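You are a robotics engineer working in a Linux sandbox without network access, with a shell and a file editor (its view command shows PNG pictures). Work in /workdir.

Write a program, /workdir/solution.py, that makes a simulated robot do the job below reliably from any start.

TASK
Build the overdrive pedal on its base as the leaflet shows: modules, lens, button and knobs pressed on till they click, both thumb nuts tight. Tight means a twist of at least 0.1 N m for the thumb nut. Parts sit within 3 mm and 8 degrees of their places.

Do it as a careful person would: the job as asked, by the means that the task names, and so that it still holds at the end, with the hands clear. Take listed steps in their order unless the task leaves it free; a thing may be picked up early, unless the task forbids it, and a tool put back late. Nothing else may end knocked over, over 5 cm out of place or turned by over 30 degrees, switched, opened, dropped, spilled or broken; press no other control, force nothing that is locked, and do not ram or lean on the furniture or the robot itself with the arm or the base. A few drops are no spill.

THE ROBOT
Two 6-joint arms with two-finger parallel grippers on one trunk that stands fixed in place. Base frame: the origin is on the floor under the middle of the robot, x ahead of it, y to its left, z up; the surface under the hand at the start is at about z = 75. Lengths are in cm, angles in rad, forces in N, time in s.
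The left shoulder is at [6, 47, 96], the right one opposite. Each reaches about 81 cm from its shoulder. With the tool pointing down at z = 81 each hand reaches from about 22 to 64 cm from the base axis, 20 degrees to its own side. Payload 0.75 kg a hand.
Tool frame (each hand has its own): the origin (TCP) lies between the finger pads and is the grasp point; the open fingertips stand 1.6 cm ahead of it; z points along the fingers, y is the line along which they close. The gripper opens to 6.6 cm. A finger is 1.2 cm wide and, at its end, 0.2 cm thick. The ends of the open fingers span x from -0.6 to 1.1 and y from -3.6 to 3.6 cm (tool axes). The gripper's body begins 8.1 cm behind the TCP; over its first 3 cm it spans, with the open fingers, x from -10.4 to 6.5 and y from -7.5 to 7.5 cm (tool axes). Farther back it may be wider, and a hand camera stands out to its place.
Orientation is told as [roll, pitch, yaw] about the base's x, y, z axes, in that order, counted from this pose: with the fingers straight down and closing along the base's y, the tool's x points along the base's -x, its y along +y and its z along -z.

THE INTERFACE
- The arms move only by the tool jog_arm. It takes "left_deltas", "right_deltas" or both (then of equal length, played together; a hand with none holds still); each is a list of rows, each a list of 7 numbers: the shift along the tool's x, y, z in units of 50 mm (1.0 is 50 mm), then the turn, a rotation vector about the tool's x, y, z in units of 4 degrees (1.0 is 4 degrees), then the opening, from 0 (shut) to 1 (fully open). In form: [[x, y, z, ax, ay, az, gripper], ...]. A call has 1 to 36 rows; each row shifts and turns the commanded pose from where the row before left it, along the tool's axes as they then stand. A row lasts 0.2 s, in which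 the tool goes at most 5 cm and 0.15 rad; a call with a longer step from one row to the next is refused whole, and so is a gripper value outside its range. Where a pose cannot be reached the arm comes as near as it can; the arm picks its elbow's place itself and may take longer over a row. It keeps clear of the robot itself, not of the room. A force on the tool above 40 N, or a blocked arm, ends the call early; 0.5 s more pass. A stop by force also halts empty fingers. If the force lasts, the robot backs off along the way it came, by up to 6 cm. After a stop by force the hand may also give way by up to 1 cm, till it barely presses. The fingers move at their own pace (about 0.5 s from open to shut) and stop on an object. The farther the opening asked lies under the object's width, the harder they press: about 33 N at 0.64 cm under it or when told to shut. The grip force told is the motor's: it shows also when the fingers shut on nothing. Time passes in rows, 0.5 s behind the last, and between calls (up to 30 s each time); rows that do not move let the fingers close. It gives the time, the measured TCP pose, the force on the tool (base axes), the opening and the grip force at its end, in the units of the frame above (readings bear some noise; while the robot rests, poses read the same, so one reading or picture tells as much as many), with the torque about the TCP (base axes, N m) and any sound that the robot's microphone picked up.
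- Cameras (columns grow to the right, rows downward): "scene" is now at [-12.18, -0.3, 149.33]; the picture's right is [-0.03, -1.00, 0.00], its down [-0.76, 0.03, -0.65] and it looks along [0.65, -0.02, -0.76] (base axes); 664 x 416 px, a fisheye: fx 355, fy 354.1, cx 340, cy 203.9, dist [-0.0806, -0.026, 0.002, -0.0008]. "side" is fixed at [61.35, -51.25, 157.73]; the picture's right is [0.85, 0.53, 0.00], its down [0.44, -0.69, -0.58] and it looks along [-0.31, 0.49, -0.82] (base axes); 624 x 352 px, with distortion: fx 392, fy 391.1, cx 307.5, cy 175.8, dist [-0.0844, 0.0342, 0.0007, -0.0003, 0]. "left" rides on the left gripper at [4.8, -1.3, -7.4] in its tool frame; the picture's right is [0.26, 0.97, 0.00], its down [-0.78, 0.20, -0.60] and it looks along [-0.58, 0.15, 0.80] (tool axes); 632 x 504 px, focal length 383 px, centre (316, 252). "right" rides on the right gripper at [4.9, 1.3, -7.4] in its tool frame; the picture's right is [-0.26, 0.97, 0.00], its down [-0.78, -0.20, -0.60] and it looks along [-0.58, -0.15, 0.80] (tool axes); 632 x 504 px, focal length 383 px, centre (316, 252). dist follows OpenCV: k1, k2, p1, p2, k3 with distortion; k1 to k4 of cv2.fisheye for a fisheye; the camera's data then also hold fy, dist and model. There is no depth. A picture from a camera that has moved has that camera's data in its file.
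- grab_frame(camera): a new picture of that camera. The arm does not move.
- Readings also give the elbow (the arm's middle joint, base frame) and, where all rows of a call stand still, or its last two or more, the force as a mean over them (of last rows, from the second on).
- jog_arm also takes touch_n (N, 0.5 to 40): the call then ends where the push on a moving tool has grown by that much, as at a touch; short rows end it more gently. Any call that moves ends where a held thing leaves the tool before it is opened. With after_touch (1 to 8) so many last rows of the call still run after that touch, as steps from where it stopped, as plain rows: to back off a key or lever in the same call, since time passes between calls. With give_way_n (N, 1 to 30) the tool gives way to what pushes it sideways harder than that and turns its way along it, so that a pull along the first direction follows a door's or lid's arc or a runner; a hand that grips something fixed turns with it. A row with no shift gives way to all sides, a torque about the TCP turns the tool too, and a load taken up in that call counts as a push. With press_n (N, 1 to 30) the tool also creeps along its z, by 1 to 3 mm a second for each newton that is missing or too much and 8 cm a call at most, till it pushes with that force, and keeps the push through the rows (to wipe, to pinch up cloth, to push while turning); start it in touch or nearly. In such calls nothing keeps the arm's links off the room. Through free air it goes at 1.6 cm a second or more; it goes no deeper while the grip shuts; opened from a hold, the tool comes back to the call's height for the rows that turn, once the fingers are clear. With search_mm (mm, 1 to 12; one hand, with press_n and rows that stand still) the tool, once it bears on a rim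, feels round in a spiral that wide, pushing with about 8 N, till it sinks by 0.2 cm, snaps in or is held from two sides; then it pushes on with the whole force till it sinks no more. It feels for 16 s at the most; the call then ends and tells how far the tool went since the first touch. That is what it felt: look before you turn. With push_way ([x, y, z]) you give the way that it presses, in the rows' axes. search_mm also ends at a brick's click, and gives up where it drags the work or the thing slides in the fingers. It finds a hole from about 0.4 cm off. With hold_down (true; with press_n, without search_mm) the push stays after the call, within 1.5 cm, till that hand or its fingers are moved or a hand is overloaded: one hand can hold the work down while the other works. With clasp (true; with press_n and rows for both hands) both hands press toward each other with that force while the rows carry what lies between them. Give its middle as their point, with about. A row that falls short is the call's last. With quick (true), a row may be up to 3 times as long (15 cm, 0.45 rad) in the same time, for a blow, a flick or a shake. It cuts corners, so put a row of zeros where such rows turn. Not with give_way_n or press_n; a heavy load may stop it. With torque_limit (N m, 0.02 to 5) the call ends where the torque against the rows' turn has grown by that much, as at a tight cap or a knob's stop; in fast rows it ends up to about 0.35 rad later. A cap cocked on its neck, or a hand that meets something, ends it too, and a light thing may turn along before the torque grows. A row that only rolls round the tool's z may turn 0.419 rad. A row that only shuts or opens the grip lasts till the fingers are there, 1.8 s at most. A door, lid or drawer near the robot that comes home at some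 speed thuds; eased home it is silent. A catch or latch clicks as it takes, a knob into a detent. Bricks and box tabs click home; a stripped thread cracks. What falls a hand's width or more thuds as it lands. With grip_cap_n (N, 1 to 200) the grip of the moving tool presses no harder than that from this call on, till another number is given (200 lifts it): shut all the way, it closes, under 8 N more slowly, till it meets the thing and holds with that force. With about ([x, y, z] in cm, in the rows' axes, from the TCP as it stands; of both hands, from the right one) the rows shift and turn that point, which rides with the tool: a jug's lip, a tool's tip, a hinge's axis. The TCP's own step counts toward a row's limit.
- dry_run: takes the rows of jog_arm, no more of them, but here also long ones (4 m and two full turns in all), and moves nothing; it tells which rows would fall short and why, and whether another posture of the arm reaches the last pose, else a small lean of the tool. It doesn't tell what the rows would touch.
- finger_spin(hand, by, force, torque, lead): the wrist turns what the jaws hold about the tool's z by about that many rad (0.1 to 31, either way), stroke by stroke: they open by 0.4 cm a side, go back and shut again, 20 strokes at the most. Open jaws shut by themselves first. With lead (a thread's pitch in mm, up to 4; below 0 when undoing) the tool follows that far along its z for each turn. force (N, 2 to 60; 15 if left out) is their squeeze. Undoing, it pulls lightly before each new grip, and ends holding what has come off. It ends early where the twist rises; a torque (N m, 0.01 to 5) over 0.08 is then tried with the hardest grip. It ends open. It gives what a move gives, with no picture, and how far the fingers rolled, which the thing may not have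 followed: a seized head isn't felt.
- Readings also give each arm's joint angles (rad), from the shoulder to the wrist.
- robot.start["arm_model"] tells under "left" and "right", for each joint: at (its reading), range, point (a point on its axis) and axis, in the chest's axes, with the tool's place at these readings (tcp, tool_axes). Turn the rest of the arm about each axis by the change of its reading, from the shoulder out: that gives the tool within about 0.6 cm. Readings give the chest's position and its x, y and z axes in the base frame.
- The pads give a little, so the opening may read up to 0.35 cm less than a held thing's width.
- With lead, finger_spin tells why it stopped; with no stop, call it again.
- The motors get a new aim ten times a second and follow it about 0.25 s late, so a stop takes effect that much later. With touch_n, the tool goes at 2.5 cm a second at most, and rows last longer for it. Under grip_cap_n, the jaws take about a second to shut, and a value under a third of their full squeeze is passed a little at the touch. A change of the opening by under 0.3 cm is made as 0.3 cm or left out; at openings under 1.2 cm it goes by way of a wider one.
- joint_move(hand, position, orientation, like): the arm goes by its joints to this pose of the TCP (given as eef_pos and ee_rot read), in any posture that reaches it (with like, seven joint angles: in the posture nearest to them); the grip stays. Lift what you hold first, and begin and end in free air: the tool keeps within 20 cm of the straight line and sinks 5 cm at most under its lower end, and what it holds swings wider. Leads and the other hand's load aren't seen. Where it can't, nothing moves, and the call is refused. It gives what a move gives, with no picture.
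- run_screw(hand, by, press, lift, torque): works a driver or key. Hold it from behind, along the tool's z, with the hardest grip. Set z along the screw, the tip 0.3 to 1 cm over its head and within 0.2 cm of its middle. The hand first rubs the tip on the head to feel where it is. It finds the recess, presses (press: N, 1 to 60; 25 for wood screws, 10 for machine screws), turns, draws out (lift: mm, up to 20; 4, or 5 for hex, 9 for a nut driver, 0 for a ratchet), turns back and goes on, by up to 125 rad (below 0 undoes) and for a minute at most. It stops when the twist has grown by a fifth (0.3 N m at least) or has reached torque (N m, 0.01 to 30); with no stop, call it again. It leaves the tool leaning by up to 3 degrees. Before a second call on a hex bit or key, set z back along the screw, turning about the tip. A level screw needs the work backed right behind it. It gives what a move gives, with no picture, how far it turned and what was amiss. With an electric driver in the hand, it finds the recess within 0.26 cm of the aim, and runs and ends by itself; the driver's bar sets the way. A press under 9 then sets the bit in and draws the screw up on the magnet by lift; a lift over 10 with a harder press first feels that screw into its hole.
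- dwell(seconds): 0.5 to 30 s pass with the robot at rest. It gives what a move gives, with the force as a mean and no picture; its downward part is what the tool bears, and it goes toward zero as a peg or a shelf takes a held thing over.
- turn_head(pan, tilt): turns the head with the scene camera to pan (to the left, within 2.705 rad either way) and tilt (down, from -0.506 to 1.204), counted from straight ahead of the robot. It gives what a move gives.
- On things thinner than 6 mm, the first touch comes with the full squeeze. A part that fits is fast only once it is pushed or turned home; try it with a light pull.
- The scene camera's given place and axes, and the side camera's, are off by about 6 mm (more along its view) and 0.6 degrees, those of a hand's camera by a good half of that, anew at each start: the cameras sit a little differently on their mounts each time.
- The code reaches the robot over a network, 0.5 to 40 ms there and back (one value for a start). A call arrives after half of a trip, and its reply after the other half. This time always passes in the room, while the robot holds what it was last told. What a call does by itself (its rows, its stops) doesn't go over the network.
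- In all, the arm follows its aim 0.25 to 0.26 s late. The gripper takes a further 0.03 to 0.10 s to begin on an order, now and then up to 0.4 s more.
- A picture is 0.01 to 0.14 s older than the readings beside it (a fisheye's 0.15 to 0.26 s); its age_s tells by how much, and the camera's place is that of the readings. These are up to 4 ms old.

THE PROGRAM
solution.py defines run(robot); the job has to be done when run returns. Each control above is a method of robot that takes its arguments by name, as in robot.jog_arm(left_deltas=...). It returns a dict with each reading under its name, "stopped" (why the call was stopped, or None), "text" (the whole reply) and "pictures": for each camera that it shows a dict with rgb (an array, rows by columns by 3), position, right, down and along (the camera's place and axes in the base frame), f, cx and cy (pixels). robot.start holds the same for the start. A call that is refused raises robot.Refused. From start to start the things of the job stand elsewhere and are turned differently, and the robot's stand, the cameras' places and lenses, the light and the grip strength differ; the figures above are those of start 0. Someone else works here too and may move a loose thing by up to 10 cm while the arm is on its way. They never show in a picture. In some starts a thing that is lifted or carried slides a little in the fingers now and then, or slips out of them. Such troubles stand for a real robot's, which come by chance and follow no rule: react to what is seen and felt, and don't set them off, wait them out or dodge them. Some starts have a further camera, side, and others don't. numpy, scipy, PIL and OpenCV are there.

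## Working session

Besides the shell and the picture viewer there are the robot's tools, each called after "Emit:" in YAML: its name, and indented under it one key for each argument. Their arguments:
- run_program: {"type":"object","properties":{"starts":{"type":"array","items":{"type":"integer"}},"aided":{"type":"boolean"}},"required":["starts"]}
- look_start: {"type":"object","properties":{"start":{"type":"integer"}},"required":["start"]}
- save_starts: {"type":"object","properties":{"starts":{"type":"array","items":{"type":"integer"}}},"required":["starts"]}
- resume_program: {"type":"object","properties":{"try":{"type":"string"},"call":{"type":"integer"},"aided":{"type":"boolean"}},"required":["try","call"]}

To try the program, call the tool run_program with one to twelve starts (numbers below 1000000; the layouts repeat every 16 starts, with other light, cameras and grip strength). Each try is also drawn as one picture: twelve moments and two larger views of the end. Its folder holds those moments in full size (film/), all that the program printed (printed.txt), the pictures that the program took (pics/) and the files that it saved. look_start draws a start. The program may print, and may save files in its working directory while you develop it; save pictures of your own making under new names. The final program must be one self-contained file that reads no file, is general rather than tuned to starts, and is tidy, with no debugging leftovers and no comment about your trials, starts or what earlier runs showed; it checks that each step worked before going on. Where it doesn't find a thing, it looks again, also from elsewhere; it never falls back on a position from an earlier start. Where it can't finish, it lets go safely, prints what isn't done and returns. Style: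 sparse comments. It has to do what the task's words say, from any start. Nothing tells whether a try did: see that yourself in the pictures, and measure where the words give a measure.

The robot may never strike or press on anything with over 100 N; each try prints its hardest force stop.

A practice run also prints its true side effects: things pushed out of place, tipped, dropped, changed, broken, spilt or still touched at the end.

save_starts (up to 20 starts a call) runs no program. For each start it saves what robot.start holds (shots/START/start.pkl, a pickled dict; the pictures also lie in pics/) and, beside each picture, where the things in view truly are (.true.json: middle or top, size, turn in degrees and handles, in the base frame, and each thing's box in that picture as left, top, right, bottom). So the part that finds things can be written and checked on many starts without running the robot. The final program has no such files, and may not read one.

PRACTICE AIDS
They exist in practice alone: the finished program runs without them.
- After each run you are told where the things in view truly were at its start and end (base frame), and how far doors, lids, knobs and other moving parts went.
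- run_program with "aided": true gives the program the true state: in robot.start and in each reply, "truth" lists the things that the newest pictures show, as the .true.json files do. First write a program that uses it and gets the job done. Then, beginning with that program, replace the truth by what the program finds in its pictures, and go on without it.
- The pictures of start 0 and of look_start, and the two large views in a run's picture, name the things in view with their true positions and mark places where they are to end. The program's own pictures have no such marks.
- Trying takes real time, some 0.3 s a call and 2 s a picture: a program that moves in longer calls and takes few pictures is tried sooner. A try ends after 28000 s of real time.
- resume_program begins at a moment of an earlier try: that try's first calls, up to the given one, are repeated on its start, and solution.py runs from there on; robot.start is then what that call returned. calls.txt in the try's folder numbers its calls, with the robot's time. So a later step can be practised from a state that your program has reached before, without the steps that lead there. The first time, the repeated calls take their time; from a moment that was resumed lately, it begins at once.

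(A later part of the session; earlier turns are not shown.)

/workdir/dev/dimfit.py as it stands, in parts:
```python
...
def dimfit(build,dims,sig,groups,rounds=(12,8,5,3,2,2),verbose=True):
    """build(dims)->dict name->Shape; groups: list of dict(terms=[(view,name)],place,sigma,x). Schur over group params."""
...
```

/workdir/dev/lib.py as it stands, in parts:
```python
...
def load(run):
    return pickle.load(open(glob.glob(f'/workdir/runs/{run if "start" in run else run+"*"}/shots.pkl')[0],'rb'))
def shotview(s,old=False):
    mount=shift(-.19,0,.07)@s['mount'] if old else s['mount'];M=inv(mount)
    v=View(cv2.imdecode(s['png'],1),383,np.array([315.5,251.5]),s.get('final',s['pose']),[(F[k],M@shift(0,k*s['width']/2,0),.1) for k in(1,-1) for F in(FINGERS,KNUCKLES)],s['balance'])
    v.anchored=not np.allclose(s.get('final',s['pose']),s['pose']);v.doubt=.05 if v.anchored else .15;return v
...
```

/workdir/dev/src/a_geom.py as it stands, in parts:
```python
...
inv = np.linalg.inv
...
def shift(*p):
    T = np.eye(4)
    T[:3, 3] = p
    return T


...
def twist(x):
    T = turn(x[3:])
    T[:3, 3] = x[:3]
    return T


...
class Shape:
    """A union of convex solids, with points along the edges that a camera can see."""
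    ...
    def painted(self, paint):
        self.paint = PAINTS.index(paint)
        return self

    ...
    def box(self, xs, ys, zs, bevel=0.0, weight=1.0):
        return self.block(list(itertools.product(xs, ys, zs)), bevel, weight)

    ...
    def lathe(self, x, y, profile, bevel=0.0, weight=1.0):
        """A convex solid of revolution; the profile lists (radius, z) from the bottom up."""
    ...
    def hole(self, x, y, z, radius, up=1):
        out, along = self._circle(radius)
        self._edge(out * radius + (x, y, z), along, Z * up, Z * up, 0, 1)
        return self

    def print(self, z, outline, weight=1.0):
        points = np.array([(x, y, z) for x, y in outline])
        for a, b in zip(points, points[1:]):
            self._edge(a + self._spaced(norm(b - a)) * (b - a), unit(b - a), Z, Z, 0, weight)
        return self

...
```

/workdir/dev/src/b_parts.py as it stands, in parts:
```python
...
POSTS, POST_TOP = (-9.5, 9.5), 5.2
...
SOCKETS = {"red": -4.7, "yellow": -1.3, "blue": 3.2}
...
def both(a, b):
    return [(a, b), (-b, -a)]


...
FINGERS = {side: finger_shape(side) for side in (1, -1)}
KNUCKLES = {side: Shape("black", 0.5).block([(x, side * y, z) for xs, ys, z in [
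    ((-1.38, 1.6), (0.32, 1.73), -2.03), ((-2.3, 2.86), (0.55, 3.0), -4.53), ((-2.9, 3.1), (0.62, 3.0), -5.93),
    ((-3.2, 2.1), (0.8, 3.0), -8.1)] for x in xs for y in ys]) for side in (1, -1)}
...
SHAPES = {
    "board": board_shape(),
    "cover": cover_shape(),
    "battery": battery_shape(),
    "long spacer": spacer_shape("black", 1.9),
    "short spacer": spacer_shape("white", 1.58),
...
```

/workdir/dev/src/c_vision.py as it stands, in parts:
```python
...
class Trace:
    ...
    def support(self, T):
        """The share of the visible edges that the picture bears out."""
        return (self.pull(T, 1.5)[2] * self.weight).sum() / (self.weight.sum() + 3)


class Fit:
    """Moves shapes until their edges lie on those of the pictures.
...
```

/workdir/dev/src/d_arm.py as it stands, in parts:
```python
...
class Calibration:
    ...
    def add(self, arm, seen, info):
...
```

```bash
cd /workdir; cat > dev/fit_board.py <<'E'
from dimfit import *
def build(d):
    s = Shape("green", 0.2).box((-10.3, 10.3), (-d['W'], d['W']), (0.16-d['t'], 0.16), 0.02)
    for x in POSTS: s.hole(x, 0, 0.16, d['hr'])
    s.painted("metal")
    for x in (d['p0'],d['p1'],d['p2']):
        s.lathe(x, 0, [(d['pr'], 0.16), (d['pr'], d['ph'])], 0.04, 0.6).lathe(x, 0, [(d['sr'], d['ph']), (d['sr'], d['sh']-d['sc']), (d['st'], d['sh'])])
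    s.lathe(d['sw'], 0, [(d['br'], d['bh0']), (d['br'], d['bh1']-d['bc']),(d['br']-d['bc'],d['bh1'])]).lathe(d['sw'], 0, [(d['ur'], d['bh1']), (d['ur'], d['uh']-d['uc']), (d['ut'], d['uh'])])
    s.painted("blue").box((d['sw'] - d['bw'], d['sw'] + d['bw']), (-d['bw'], d['bw']), (0.16, d['bh0']), 0.04)
    for paint in SOCKETS:
        s.painted(paint);x=d[paint]
        for xs, ys in zip(both(d['xi'], d['xo']), both(d['yi'], d['yo'])):
            s.box(np.add(xs, x), (-d['yo'], d['yo']), (0.16, d['kh']), 0.02).box((x - d['xi'], x + d['xi']), ys, (0.16, d['kh']), 0.02)
    return dict(board=s)
dims=dict(W=2.29,t=.16,hr=.28,p0=-6.4,p1=-3,p2=.4,pr=.8,ph=.94,sr=.28,sh=3.37,sc=.08,st=.2,sw=6.4,br=.57,bh0=1.52,bh1=2.99,bc=.07,ur=.43,uh=3.76,uc=.08,ut=.36,bw=.9,red=-4.7,yellow=-1.3,blue=3.2,xi=.64,xo=.84,yi=1.05,yo=1.25,kh=.48,zoom=1.)
groups=[]
for run,idx in (('023',range(17,35)),('025',(11,12,13)),('026',(0,1,2,5,13,14,15,26,34,35,36,39)),('027',range(24)),('021',range(4,28))):
    S=load(run)
    for i in idx:
        s=S[i];v=shotview(s);back=inv(v.pose)
        held={k:h for a,k,h in s['held'] if a==s['arm']}
        v.screens+=[(SHAPES[k],inv(s['mount'])@h,0.05) for k,h in held.items() if k!='board']
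        v.screens+=[(SHAPES[k],back@P,0.05) for k,P in s['things'] if 'module' in k and P is not None and k not in held]
        v.screens+=[(sh,back@s['other'][0]@shift(0,k*s['other'][1]/2,0),.3) for k in(1,-1) for sh in(FINGERS[k],KNUCKLES[k])]
        P=[P for k,P in (s if run!='021' else S[40])['things'] if k=='board'][0]
        T=back@P
        g=dict(terms=[(v,'board')],place=lambda x,T=T:[T@twist(x)],sigma=[.2]*3+[.02]*3,i=i,run=run)
        F=Fit([(v,SHAPES['board'])],g['place'],g['sigma'],(8,4,3));g['x']=F.x
        if F.support[0]>.65 and F.seen[0]>150: groups.append(g);g['s0']=F.support[0]
print(len(groups),np.mean([g['s0'] for g in groups]))
sig={k:.05 for k in dims};sig['zoom']=.001;sig['sw']=sig['p0']=.002
dims=dimfit(build,dims,sig,groups,(3,3,2,2,2))
E
cd dev; time python fit_board.py
```

```text
Traceback (most recent call last):
  File "/workdir/dev/fit_board.py", line 25, in <module>
    P=[P for k,P in (s if run!='021' else S[40])['things'] if k=='board'][0]
      ~~~~~~~~~~~~~~~~~~~~~~~~~~~~~~~~~~~~~~~~~~~~~~~~~~~~~~~~~~~~~~~~~~~^^^
IndexError: list index out of range

real	0m3.888s
user	0m3.394s
sys	0m0.481s
```

```bash
cd /workdir/dev; sed -i "s/(s if run!='021' else S\[40\])/(s if run!='021' else S[50])/" fit_board.py; time python fit_board.py
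```

```text
67 0.7738518948734365
3 support 0.769 step 0.03
3 support 0.801 step 0.02
2 support 0.819 step 0.012
2 support 0.824 step 0.014
2 support 0.823 step 0.006
W=2.289 t=0.129 hr=0.297 p0=-6.400 p1=-3.007 p2=0.394 pr=0.800 ph=0.956 sr=0.299 sh=3.371 sc=0.109 st=0.199 sw=6.399 br=0.581 bh0=1.559 bh1=2.982 bc=0.127 ur=0.454 uh=3.781 uc=0.104 ut=0.349 bw=0.899 red=-4.704 yellow=-1.306 blue=3.194 xi=0.641 xo=0.833 yi=1.050 yo=1.244 kh=0.464 zoom=0.998
real	0m21.932s
user	0m21.264s
sys	0m0.664s
```

```bash
cd /workdir; ls; ls dev dev/src; wc -l dev/src/*.py
```

```text
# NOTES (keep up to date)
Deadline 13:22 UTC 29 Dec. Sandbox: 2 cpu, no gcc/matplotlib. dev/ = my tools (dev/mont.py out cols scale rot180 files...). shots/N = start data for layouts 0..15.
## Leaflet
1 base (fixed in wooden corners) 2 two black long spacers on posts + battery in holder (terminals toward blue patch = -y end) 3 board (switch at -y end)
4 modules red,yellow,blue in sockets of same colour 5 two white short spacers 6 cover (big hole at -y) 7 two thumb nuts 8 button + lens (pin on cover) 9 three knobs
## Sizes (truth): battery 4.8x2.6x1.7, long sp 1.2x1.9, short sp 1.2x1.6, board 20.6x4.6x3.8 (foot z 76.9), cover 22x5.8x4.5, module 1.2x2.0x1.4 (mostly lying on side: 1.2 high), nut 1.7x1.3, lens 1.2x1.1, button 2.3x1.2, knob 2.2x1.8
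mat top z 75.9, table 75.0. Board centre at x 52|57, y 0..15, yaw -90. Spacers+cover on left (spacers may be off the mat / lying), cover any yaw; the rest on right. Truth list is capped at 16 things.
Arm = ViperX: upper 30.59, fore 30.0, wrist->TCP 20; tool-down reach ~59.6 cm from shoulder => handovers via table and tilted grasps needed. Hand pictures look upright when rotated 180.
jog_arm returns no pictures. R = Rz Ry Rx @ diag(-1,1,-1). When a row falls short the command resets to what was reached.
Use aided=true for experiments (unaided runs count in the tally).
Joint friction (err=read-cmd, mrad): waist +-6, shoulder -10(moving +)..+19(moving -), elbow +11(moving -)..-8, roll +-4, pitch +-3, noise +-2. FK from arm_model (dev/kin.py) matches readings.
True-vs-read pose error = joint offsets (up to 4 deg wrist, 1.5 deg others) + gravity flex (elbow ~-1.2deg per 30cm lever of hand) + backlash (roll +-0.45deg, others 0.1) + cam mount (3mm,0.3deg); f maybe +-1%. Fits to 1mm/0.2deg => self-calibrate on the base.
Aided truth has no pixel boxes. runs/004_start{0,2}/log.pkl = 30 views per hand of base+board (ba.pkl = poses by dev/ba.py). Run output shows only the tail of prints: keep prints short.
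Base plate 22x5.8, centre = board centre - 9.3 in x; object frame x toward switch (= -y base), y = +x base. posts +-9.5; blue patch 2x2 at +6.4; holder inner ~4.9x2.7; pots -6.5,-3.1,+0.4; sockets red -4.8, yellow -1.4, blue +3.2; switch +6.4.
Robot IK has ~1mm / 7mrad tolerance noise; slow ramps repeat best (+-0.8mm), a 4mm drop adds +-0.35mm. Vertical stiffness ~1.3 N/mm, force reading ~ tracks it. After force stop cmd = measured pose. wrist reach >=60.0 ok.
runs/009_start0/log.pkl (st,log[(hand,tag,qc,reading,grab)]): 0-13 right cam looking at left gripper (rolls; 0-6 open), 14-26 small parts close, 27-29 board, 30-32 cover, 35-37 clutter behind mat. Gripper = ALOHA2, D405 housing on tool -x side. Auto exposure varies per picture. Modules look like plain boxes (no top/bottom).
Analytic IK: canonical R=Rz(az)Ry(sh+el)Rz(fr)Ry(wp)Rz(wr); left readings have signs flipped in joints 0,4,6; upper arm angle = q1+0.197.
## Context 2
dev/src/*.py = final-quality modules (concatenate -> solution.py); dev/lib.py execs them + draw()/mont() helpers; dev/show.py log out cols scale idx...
Finger inner faces recede ~4.5 deg toward the root: a held part >=1.2 wide is still visible through the slit from the own camera. Idle hand can act as "watcher" (board, cover).
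__pycache__
dev
pics
runs
shots
solution.py
start0
t1.py
dev:
L
an1.py
an2.py
an3.py
ba.py
base0.py
base1.py
big.pkl
devhead.py
dimfit.py
fit_base.py
fit_big.py
fit_board.py
fit_finger.py
fit_small.py
go.sh
kfit.py
kfit2.py
kfit3.py
kin.py
lib.py
mk.sh
mont.py
ortho.py
poses.pkl
shots.py
show.py
src
t_crop.py
t_find.py
t_plan.py
t_scene.py
t_sweep.py
v.py
vote.py
x1.py
x2.py
x3.py
x4.py
x_survey.py

dev/src:
a_geom.py
b_parts.py
c_vision.py
d_arm.py
e_bench.py
f_find.py
g_plan.py
h_work.py
i_build.py
  229 dev/src/a_geom.py
  147 dev/src/b_parts.py
  290 dev/src/c_vision.py
  241 dev/src/d_arm.py
  284 dev/src/e_bench.py
  182 dev/src/f_find.py
  138 dev/src/g_plan.py
  103 dev/src/h_work.py
  170 dev/src/i_build.py
 1784 total
```

```bash
cd /workdir; cat dev/src/a_geom.py dev/src/b_parts.py
```

```text
"""Builds the overdrive pedal. Lengths are in cm, angles in rad; poses are 4x4 matrices in the robot's base frame."""
import itertools

import cv2
import numpy as np
from scipy.spatial import ConvexHull

DEG = np.pi / 180
X, Y, Z = np.eye(3)
inv = np.linalg.inv
norm = np.linalg.norm
PAINTS = ["metal", "black", "white", "cream", "chrome", "wood", "brass", "yellow", "orange", "red", "green", "blue", "navy"]


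# ---------------------------------------------------------------- geometry

def unit(v):
    return v / (norm(v, axis=-1, keepdims=True) + 1e-12)


def wrap(angle, period=2 * np.pi):
    return (angle + period / 2) % period - period / 2


def shift(*p):
    T = np.eye(4)
    T[:3, 3] = p
    return T


def turn(v):
    T = np.eye(4)
    T[:3, :3] = cv2.Rodrigues(np.asarray(v, float))[0]
    return T


def twist(x):
    T = turn(x[3:])
    T[:3, 3] = x[:3]
    return T


def untwist(T):
    v = np.array([T[2, 1] - T[1, 2], T[0, 2] - T[2, 0], T[1, 0] - T[0, 1]]) / 2
    sin, cos = norm(v), (T[0, 0] + T[1, 1] + T[2, 2] - 1) / 2
    if sin < 1e-4 and cos < 0:
        return np.r_[T[:3, 3], cv2.Rodrigues(T[:3, :3].copy())[0].ravel()]
    return np.r_[T[:3, 3], v * (np.arctan2(sin, cos) / sin if sin > 1e-9 else 1)]


def nudge(T, x):
    """Shifts a pose and turns it about its own origin, both along the outer axes."""
    out = turn(x[3:]) @ T
    out[:3, 3] = T[:3, 3] + x[:3]
    return out


def gap(A, B):
    """The nudge that takes A to B."""
    return np.r_[B[:3, 3] - A[:3, 3], untwist(B @ inv(A))[3:]]


def apply(T, points):
    return points @ T[:3, :3].T + T[:3, 3]


def axes_pose(position, axes):
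    u, _, v = np.linalg.svd(np.array(axes, float).T)
    T = shift(*position)
    T[:3, :3] = u @ v
    return T


def lean(T):
    return np.arccos(np.clip(T[2, 2], -1, 1))


def heading(T):
    return np.arctan2(T[1, 0], T[0, 0])


def slope(function, x, step=1e-5):
    y = function(x)
    return y, np.stack([(function(x + step * e) - y) / step for e in np.eye(len(x))], -1)


class Shape:
    """A union of convex solids, with points along the edges that a camera can see."""

    def __init__(self, paint, step=0.12):
        self.step, self.paint = step, PAINTS.index(paint)
        self.corners, self.faces, self.paints, self.tubes, self.rows = [], [], [], [], []
        self.packed = None

    def painted(self, paint):
        self.paint = PAINTS.index(paint)
        return self

    def _solid(self, corners):
        hull = ConvexHull(corners)
        _, first = np.unique(hull.equations.round(4) + 0.0, axis=0, return_index=True)
        self.corners.append(corners)
        self.faces.append(hull.equations[first])
        self.paints.append(self.paint)
        return hull

    def _edge(self, points, along, n1, n2, bevel, weight):
        row = np.zeros((len(points), 15))
        row[:, :3], row[:, 3:6], row[:, 6:9], row[:, 9:12] = points, along, n1, n2
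        row[:, 12:] = bevel, weight, self.paint
        self.rows.append(row)

    def _spaced(self, length):
        n = int(length / self.step + 0.637)
        return (np.arange(n)[:, None] + 0.5) / max(n, 1)

    def block(self, corners, bevel=0.0, weight=1.0):
        corners = np.array(corners, float)
        hull = self._solid(corners)
        for i, near in enumerate(hull.neighbors):
            for j in near[near > i]:
                n1, n2 = hull.equations[i, :3], hull.equations[j, :3]
                if n1 @ n2 < 0.995:
                    a, b = corners[np.intersect1d(hull.simplices[i], hull.simplices[j])]
                    self._edge(a + self._spaced(norm(b - a)) * (b - a), unit(b - a), n1, n2, bevel, weight)
        return self

    def box(self, xs, ys, zs, bevel=0.0, weight=1.0):
        return self.block(list(itertools.product(xs, ys, zs)), bevel, weight)

    def _circle(self, radius):
        a = np.arange(max(12, int(2 * np.pi * radius / min(self.step, 0.15) / 4 + 0.637) * 4))
        a = (a + 0.5) * 2 * np.pi / len(a)
        return np.c_[np.cos(a), np.sin(a), 0 * a], np.c_[-np.sin(a), np.cos(a), 0 * a]

    def lathe(self, x, y, profile, bevel=0.0, weight=1.0):
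        """A convex solid of revolution; the profile lists (radius, z) from the bottom up."""
        a = np.arange(12) * np.pi / 6
        self._solid(np.array([[x + r * np.cos(b), y + r * np.sin(b), z] for r, z in profile for b in a]))
        normals = [(0, -1)] + [unit(np.array([z1 - z0, r0 - r1]))
                               for (r0, z0), (r1, z1) in zip(profile, profile[1:])] + [(0, 1)]
        for (r, z), below, above in zip(profile, normals, normals[1:]):
            out, along = self._circle(r)
            self._edge(out * r + (x, y, z), along, out * below[0] + Z * below[1], out * above[0] + Z * above[1],
                       bevel, weight)
        for (r0, z0), (r1, z1) in zip(profile, profile[1:]):
            self.tubes.append((x, y, r0, z0, r1, z1, weight, self.paint))
        return self

    def hole(self, x, y, z, radius, up=1):
        out, along = self._circle(radius)
        self._edge(out * radius + (x, y, z), along, Z * up, Z * up, 0, 1)
        return self

    def print(self, z, outline, weight=1.0):
        points = np.array([(x, y, z) for x, y in outline])
            self._edge(a + self._spaced(norm(b - a)) * (b - a), unit(b - a), Z, Z, 0, weight)
        return self

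    def pack(self):
        if self.packed is None:
            self.packed = np.vstack(self.rows)
            self.points = np.vstack([self.packed[:, :3]] + [
                [(x, y, z0)] + self._spaced(z1 - z0) * (0, 0, z1 - z0) + r * min(r0, r1)
                for x, y, r0, z0, r1, z1, _, _ in self.tubes for r in (X, Y, -X, -Y)])
            self.low = np.array([c.min(0) for c in self.corners])
            self.high = np.array([c.max(0) for c in self.corners])
            self.middle = (self.low.min(0) + self.high.max(0)) / 2
            self.radius = max(norm(c - self.middle, axis=1).max() for c in self.corners)
        return self

    def outline(self, eye):
        """Edge points, their directions, outward directions (zero for creases), weights and paints, as seen from eye."""
        E = self.pack().packed
        P, along, n1, n2, bevel = E[:, :3], E[:, 3:6], E[:, 6:9], E[:, 9:12], E[:, 12:13]
        ray = unit(eye - P)
        f1, f2 = (n1 * ray).sum(1), (n2 * ray).sum(1)
        rim = (f1 > 0.08) != (f2 > 0.08)
        middle = unit(n1 + n2)
        across = unit(np.cross(along, ray))
        across *= np.sign((across * middle).sum(1))[:, None]
        out = np.where(rim[:, None], across, middle)
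        P = P + bevel * (out - (n1 + n2) / (1 + (n1 * n2).sum(1))[:, None])
        sharp = np.where((n1 * n2).sum(1) > 0.999, 1, np.where(bevel[:, 0] > 0.015, 0.15, 0.4))
        weight = E[:, 13] * (np.maximum(f1, f2) > 0.08) * np.where(rim, 1, sharp)
        parts = [(P, along, out * rim[:, None], weight, E[:, 14])]
        for x, y, r0, z0, r1, z1, w, paint in self.tubes:
            t = self._spaced(z1 - z0)
            away = eye - (x, y, z0)
            cos = (r0 + (r1 - r0) / (z1 - z0) * away[2]) / (np.hypot(*away[:2]) + 1e-9)
            for side in (-1, 1):
                a = np.arctan2(away[1], away[0]) + side * np.arccos(np.clip(cos, -1, 1))
                radial = np.array([np.cos(a), np.sin(a), 0])
                line = radial * (r1 - r0) + Z * (z1 - z0)
                parts.append((radial * r0 + (x, y, z0) + t * line, 0 * t + unit(line), 0 * t + radial,
                              0 * t[:, 0] + w * (abs(cos) < 0.97), 0 * t[:, 0] + paint))
        return [np.concatenate(p) for p in zip(*parts)]

    def hides(self, eye, points, grow=0.0, spare=0.1):
        """Which points lie behind this shape, as seen from eye."""
        self.pack()
        hidden = np.zeros(len(points), bool)
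        length = norm(points - eye, axis=1)
        ray = (points - eye) / length[:, None]
        for faces, low, high in zip(self.faces, self.low, self.high):
            centre = (low + high) / 2 - eye
            near = np.flatnonzero(centre @ centre - (ray @ centre) ** 2 < (norm(high - low) / 2 + grow) ** 2)
            if len(near):
                rate = ray[near] @ faces[:, :3].T + 1e-12
                t = (grow - faces[:, 3] - faces[:, :3] @ eye) / rate
                enter = np.where(rate < 0, t, 0).max(1)
                leave = np.where(rate > 0, t, np.inf).min(1)
                hidden[near] |= np.maximum(enter, 0) + 0.02 < np.minimum(leave, length[near] - spare)
        return hidden

    def distance(self, points, limit=2.0):
        """A lower bound of the least distance from the points to this shape; below zero inside."""
        self.pack()
        points = points[((points > self.low.min(0) - limit) & (points < self.high.max(0) + limit)).all(1)]
        for faces, low, high in zip(self.faces, self.low, self.high):
            if not len(points):
                break
            outside = norm(np.maximum(np.maximum(low - points, points - high), 0), axis=1)
            near = outside < max(limit, 1e-6)
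            if near.any():
                d = (points[near] @ faces[:, :3].T + faces[:, 3]).max(1)
                limit = min(limit, np.where(d > 0, np.maximum(d, outside[near]), d).min())
        return limit


# ---------------------------------------------------------------- the kit, as the leaflet shows it
# The pedal's frame: origin on the middle of the base plate's top, x toward the foot switch.

MAT = -0.5
TABLE = MAT - 0.9
POSTS, POST_TOP = (-9.5, 9.5), 5.2
POTS = (-6.4, -3.0, 0.4)
SOCKETS = {"red": -4.7, "yellow": -1.3, "blue": 3.2}
SWITCH, LAMP = 6.4, 3.2
TIP, PAD = 1.62, 0.36        # the fingertip's end and the finger's middle line, in the tool's frame


def both(a, b):
    return [(a, b), (-b, -a)]


def base_shape():
    s = Shape("metal", 0.25).box((-10.99, 10.99), (-2.88, 2.88), (MAT - 0.03, -0.02), 0.1, 0.4)
    for x in POSTS:
        s.lathe(x, 0, [(0.25, 0), (0.25, POST_TOP - 0.14), (0.15, POST_TOP)], weight=1.5)
    s.painted("blue").box((5.4, 7.4), (-1, 1), (0, 0.01), weight=1.5).painted("wood")
    for end, arm in zip(both(11.06, 11.855), both(8.5, 11.06)):
        s.box(end, (-3.755, 3.755), (MAT, -0.115), 0.03)
        for ys in both(2.96, 3.755):
            s.box(arm, ys, (MAT, -0.115), 0.03)
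    s.painted("black")
    for end, arm in zip(both(2.5, 2.8), both(1.21, 2.5)):
        s.box(end, (-1.68, 1.68), (0, 0.54), 0.06)
        for ys in both(1.38, 1.68):
            s.box(arm, ys, (0, 0.54), 0.06)
    return s


def board_shape():
    s = Shape("green", 0.2).box((-10.3, 10.3), (-2.28, 2.28), (0, 0.16), 0.02)
    for x in POSTS:
        s.hole(x, 0, 0.16, 0.28).hole(x, 0, 0, 0.28, -1)
    s.painted("metal")
    for x in POTS:
        s.lathe(x, 0, [(0.8, 0.16), (0.8, 0.94)], 0.04, 0.6).lathe(x, 0, [(0.28, 0.94), (0.28, 3.29), (0.21, 3.37)])
    s.lathe(SWITCH, 0, [(0.57, 1.52), (0.57, 2.99)], 0.05).lathe(SWITCH, 0, [(0.43, 2.99), (0.43, 3.68), (0.36, 3.76)])
    s.painted("blue").box((SWITCH - 0.9, SWITCH + 0.9), (-0.9, 0.9), (0.16, 1.52), 0.04)
    for paint, x in SOCKETS.items():
        s.painted(paint)
        for xs, ys in zip(both(0.64, 0.84), both(1.05, 1.25)):
            s.box(np.add(xs, x), (-1.25, 1.25), (0.16, 0.48), 0.02).box((x - 0.64, x + 0.64), ys, (0.16, 0.48), 0.02)
    return s


def cover_shape():
    s = Shape("orange", 0.2).box((-11, 11), (-2.9, 2.9), (0, 3.9), 0.02)
    for x, r in [(x, 0.29) for x in POSTS] + [(x, 0.37) for x in POTS] + [(SWITCH, 0.65)]:
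        s.hole(x, 0, 3.9, r)
    return s.painted("white").lathe(LAMP, 0, [(0.22, 3.9), (0.22, 4.45)], 0.03)


def spacer_shape(paint, h):
    return Shape(paint).lathe(0, 0, [(0.605, -h / 2), (0.605, h / 2)], 0.03).hole(0, 0, h / 2, 0.28).hole(0, 0, -h / 2, 0.28, -1)


def battery_shape():
    s = Shape("navy").box((-2.4, 2.1), (-1.3, 1.3), (-0.85, 0.85), 0.12).painted("metal")
    s.print(0.85, [(-0.14, 0.58), (0.12, 0.58), (0.4, -0.28), (0.69, 0.58), (0.95, 0.58), (0.53, -0.6), (0.27, -0.6), (-0.14, 0.58)], 2)
    s.print(0.85, [(-1.45, -0.42), (-1.07, -0.62), (-0.75, -0.45), (-0.63, 0), (-0.73, 0.45), (-1.08, 0.61), (-1.42, 0.48),
                   (-1.52, 0.2), (-1.42, -0.1)], 2)
    return s.box((2.1, 2.4), (0.3, 0.95), (-0.32, 0.32), 0.2, 0.3).box((2.1, 2.4), (-0.95, -0.3), (-0.32, 0.32), 0.2, 0.3)


def finger_shape(side):
    """The tapering end of a finger; its origin is on the tool's z, moved out by half the opening."""
    s = Shape("black", 0.15).block([(x, side * y, z) for xs, ys, z in
                                    [((-0.14, 0.86), (0, 0.16), 1.62), ((-1.38, 1.6), (0.324, 1.727), -2.03)]
                                    for x in xs for y in ys])
    s.rows = [row for row in s.rows if len(row) and row[:, 2].max() > -1.9]
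    return s


def palm_shape(side):
    cube = np.array(list(itertools.product((-1, 1), repeat=3)))
    s = Shape("black", 0.7).box((-3.4, 2.8), (-7.5, 7.5), (-10.7, -8.1)).box((-3.6, 3.2), (-3.2, 3.2), (-21, -10.7))
    s.block(apply(shift(-8.75, 0, -11.5) @ turn(Y * 25 * DEG), cube * (2.2, 2.3, 1.3)))
    s.box((-7, -3.4), (-2, 2), (-14, -11))
    return s.block(apply(shift(5.3, -1.3 * side, -8.05) @ turn(-Y * 36 * DEG), cube * (1.0, 1.15, 0.95)))


BASE = base_shape()
RAILS = Shape("wood").box((-7.4, -6.6), (-2.8, 2.8), (-1, 0), 0.03).box((6.6, 7.4), (-2.8, 2.8), (-1, 0), 0.03)
FINGERS = {side: finger_shape(side) for side in (1, -1)}
KNUCKLES = {side: Shape("black", 0.5).block([(x, side * y, z) for xs, ys, z in [
    ((-1.38, 1.6), (0.32, 1.73), -2.03), ((-2.3, 2.86), (0.55, 3.0), -4.53), ((-2.9, 3.1), (0.62, 3.0), -5.93),
    ((-3.2, 2.1), (0.8, 3.0), -8.1)] for x in xs for y in ys]) for side in (1, -1)}
PALMS = {side: palm_shape(side) for side in (1, -1)}
PEG = Shape("wood").lathe(0, 0, [(0.25, -0.3), (0.25, 0.3)], 0.03)
SHAPES = {
    "board": board_shape(),
    "cover": cover_shape(),
    "battery": battery_shape(),
    "long spacer": spacer_shape("black", 1.9),
    "short spacer": spacer_shape("white", 1.58),
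    "nut": Shape("brass").lathe(0, 0, [(0.62, -0.625), (0.62, -0.3)], weight=0.5)
    .lathe(0, 0, [(0.835, -0.3), (0.835, 0.6)], 0.03).hole(0, 0, 0.6, 0.26).hole(0, 0, -0.625, 0.26, -1),
    "lens": Shape("green").lathe(0, 0, [(0.6, -0.54), (0.6, 0.29), (0.41, 0.54)]).hole(0, 0, -0.54, 0.24, -1),
    "button": Shape("chrome").lathe(0, 0, [(1.15, -0.6), (1.15, 0.4), (1.0, 0.6)]).hole(0, 0, -0.6, 0.45, -1),
    "knob": Shape("cream").lathe(0, 0, [(1.11, -0.87), (1.11, -0.71)], 0.05)
    .lathe(0, 0, [(0.84, -0.71), (0.84, 0.7), (0.73, 0.85)]).hole(0, 0, -0.87, 0.3, -1),
    **{paint + " module": Shape(paint).box((-0.6, 0.6), (-1, 1), (-0.7, 0.7), 0.08) for paint in SOCKETS},
}


class Kind:
    """A sort of part: the turns that leave it the same, the ways it can lie, and where the fingers may take it."""

    def __init__(self, name, count, grips, rim=0.22, spins=1, flips=False):
        self.name, self.count, self.shape, self.round = name, count, SHAPES[name].pack(), spins > 2
        self.grips, self.rim, self.flips = grips, rim, flips
        self.paint, self.size = PAINTS[self.shape.paints[0]], self.shape.high.max(0) - self.shape.low.min(0)
        self.big, self.foot = self.size[0] > 10, self.shape.low[:, 2].min()
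        self.same = [turn(Z * 2 * np.pi * i / spins) @ turn(X * np.pi * flip) for flip in range(1 + flips) for i in range(spins)]
        self.rests = []
        for R in [np.eye(4)] + [turn(v * np.pi / 2) for v in (Y, X, 2 * X, -X, -Y) if not self.big]:
            if all(norm(R[2, :3] - (other @ S)[2, :3]) > 0.1 for other, _ in self.rests for S in self.same):
                period = 2 * np.pi / sum((R @ S @ inv(R))[2, 2] > 0.99 for S in self.same)
                self.rests.append((shift(0, 0, -apply(R, np.vstack(self.shape.corners))[:, 2].min()) @ R, period))


def grips(width, z=0.0, x=0.0, ways=1, frame=np.eye(4), cost=0.0):
    """Frames whose origin the fingers aim at and whose y they close along, with the part's width there."""
    return [(shift(x, 0, z) @ frame @ turn(Z * 2 * np.pi * i / ways), width, cost) for i in range(ways)]


ACROSS, ON_END = turn(Z * np.pi / 2), turn(X * np.pi / 2)
KINDS = {kind.name: kind for kind in [
    Kind("cover", 1, sum((grips(5.8, 2.6, x, 2, cost=abs(x) / 2) for x in (0, -2, 2)), [])),
    Kind("board", 1, grips(0.56, 2.0, POTS[2], 24), rim=1.15),
    Kind("battery", 1, grips(2.6, 0.2, -0.15, 2) + grips(1.7, 0, -0.15, 2, ON_END, 2), rim=0.5),
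    Kind("knob", 3, grips(1.68, 0.1), rim=0.4, spins=24),
    Kind("button", 1, grips(2.3), spins=24),
    Kind("nut", 2, grips(1.67, 0.15), rim=0.3, spins=24),
    Kind("lens", 1, grips(1.2), spins=24),
    *(Kind(paint + " module", 1, grips(2.0) + grips(1.2, frame=ACROSS, cost=1) + grips(1.4, frame=ON_END, cost=1), 0.5, 2, True)
      for paint in SOCKETS),
    Kind("long spacer", 2, grips(1.2), spins=24, flips=True),
    Kind("short spacer", 2, grips(1.2), spins=24, flips=True)]}
for shape in (BASE, RAILS, PEG, *FINGERS.values(), *KNUCKLES.values(), *PALMS.values()):
    shape.pack()
```

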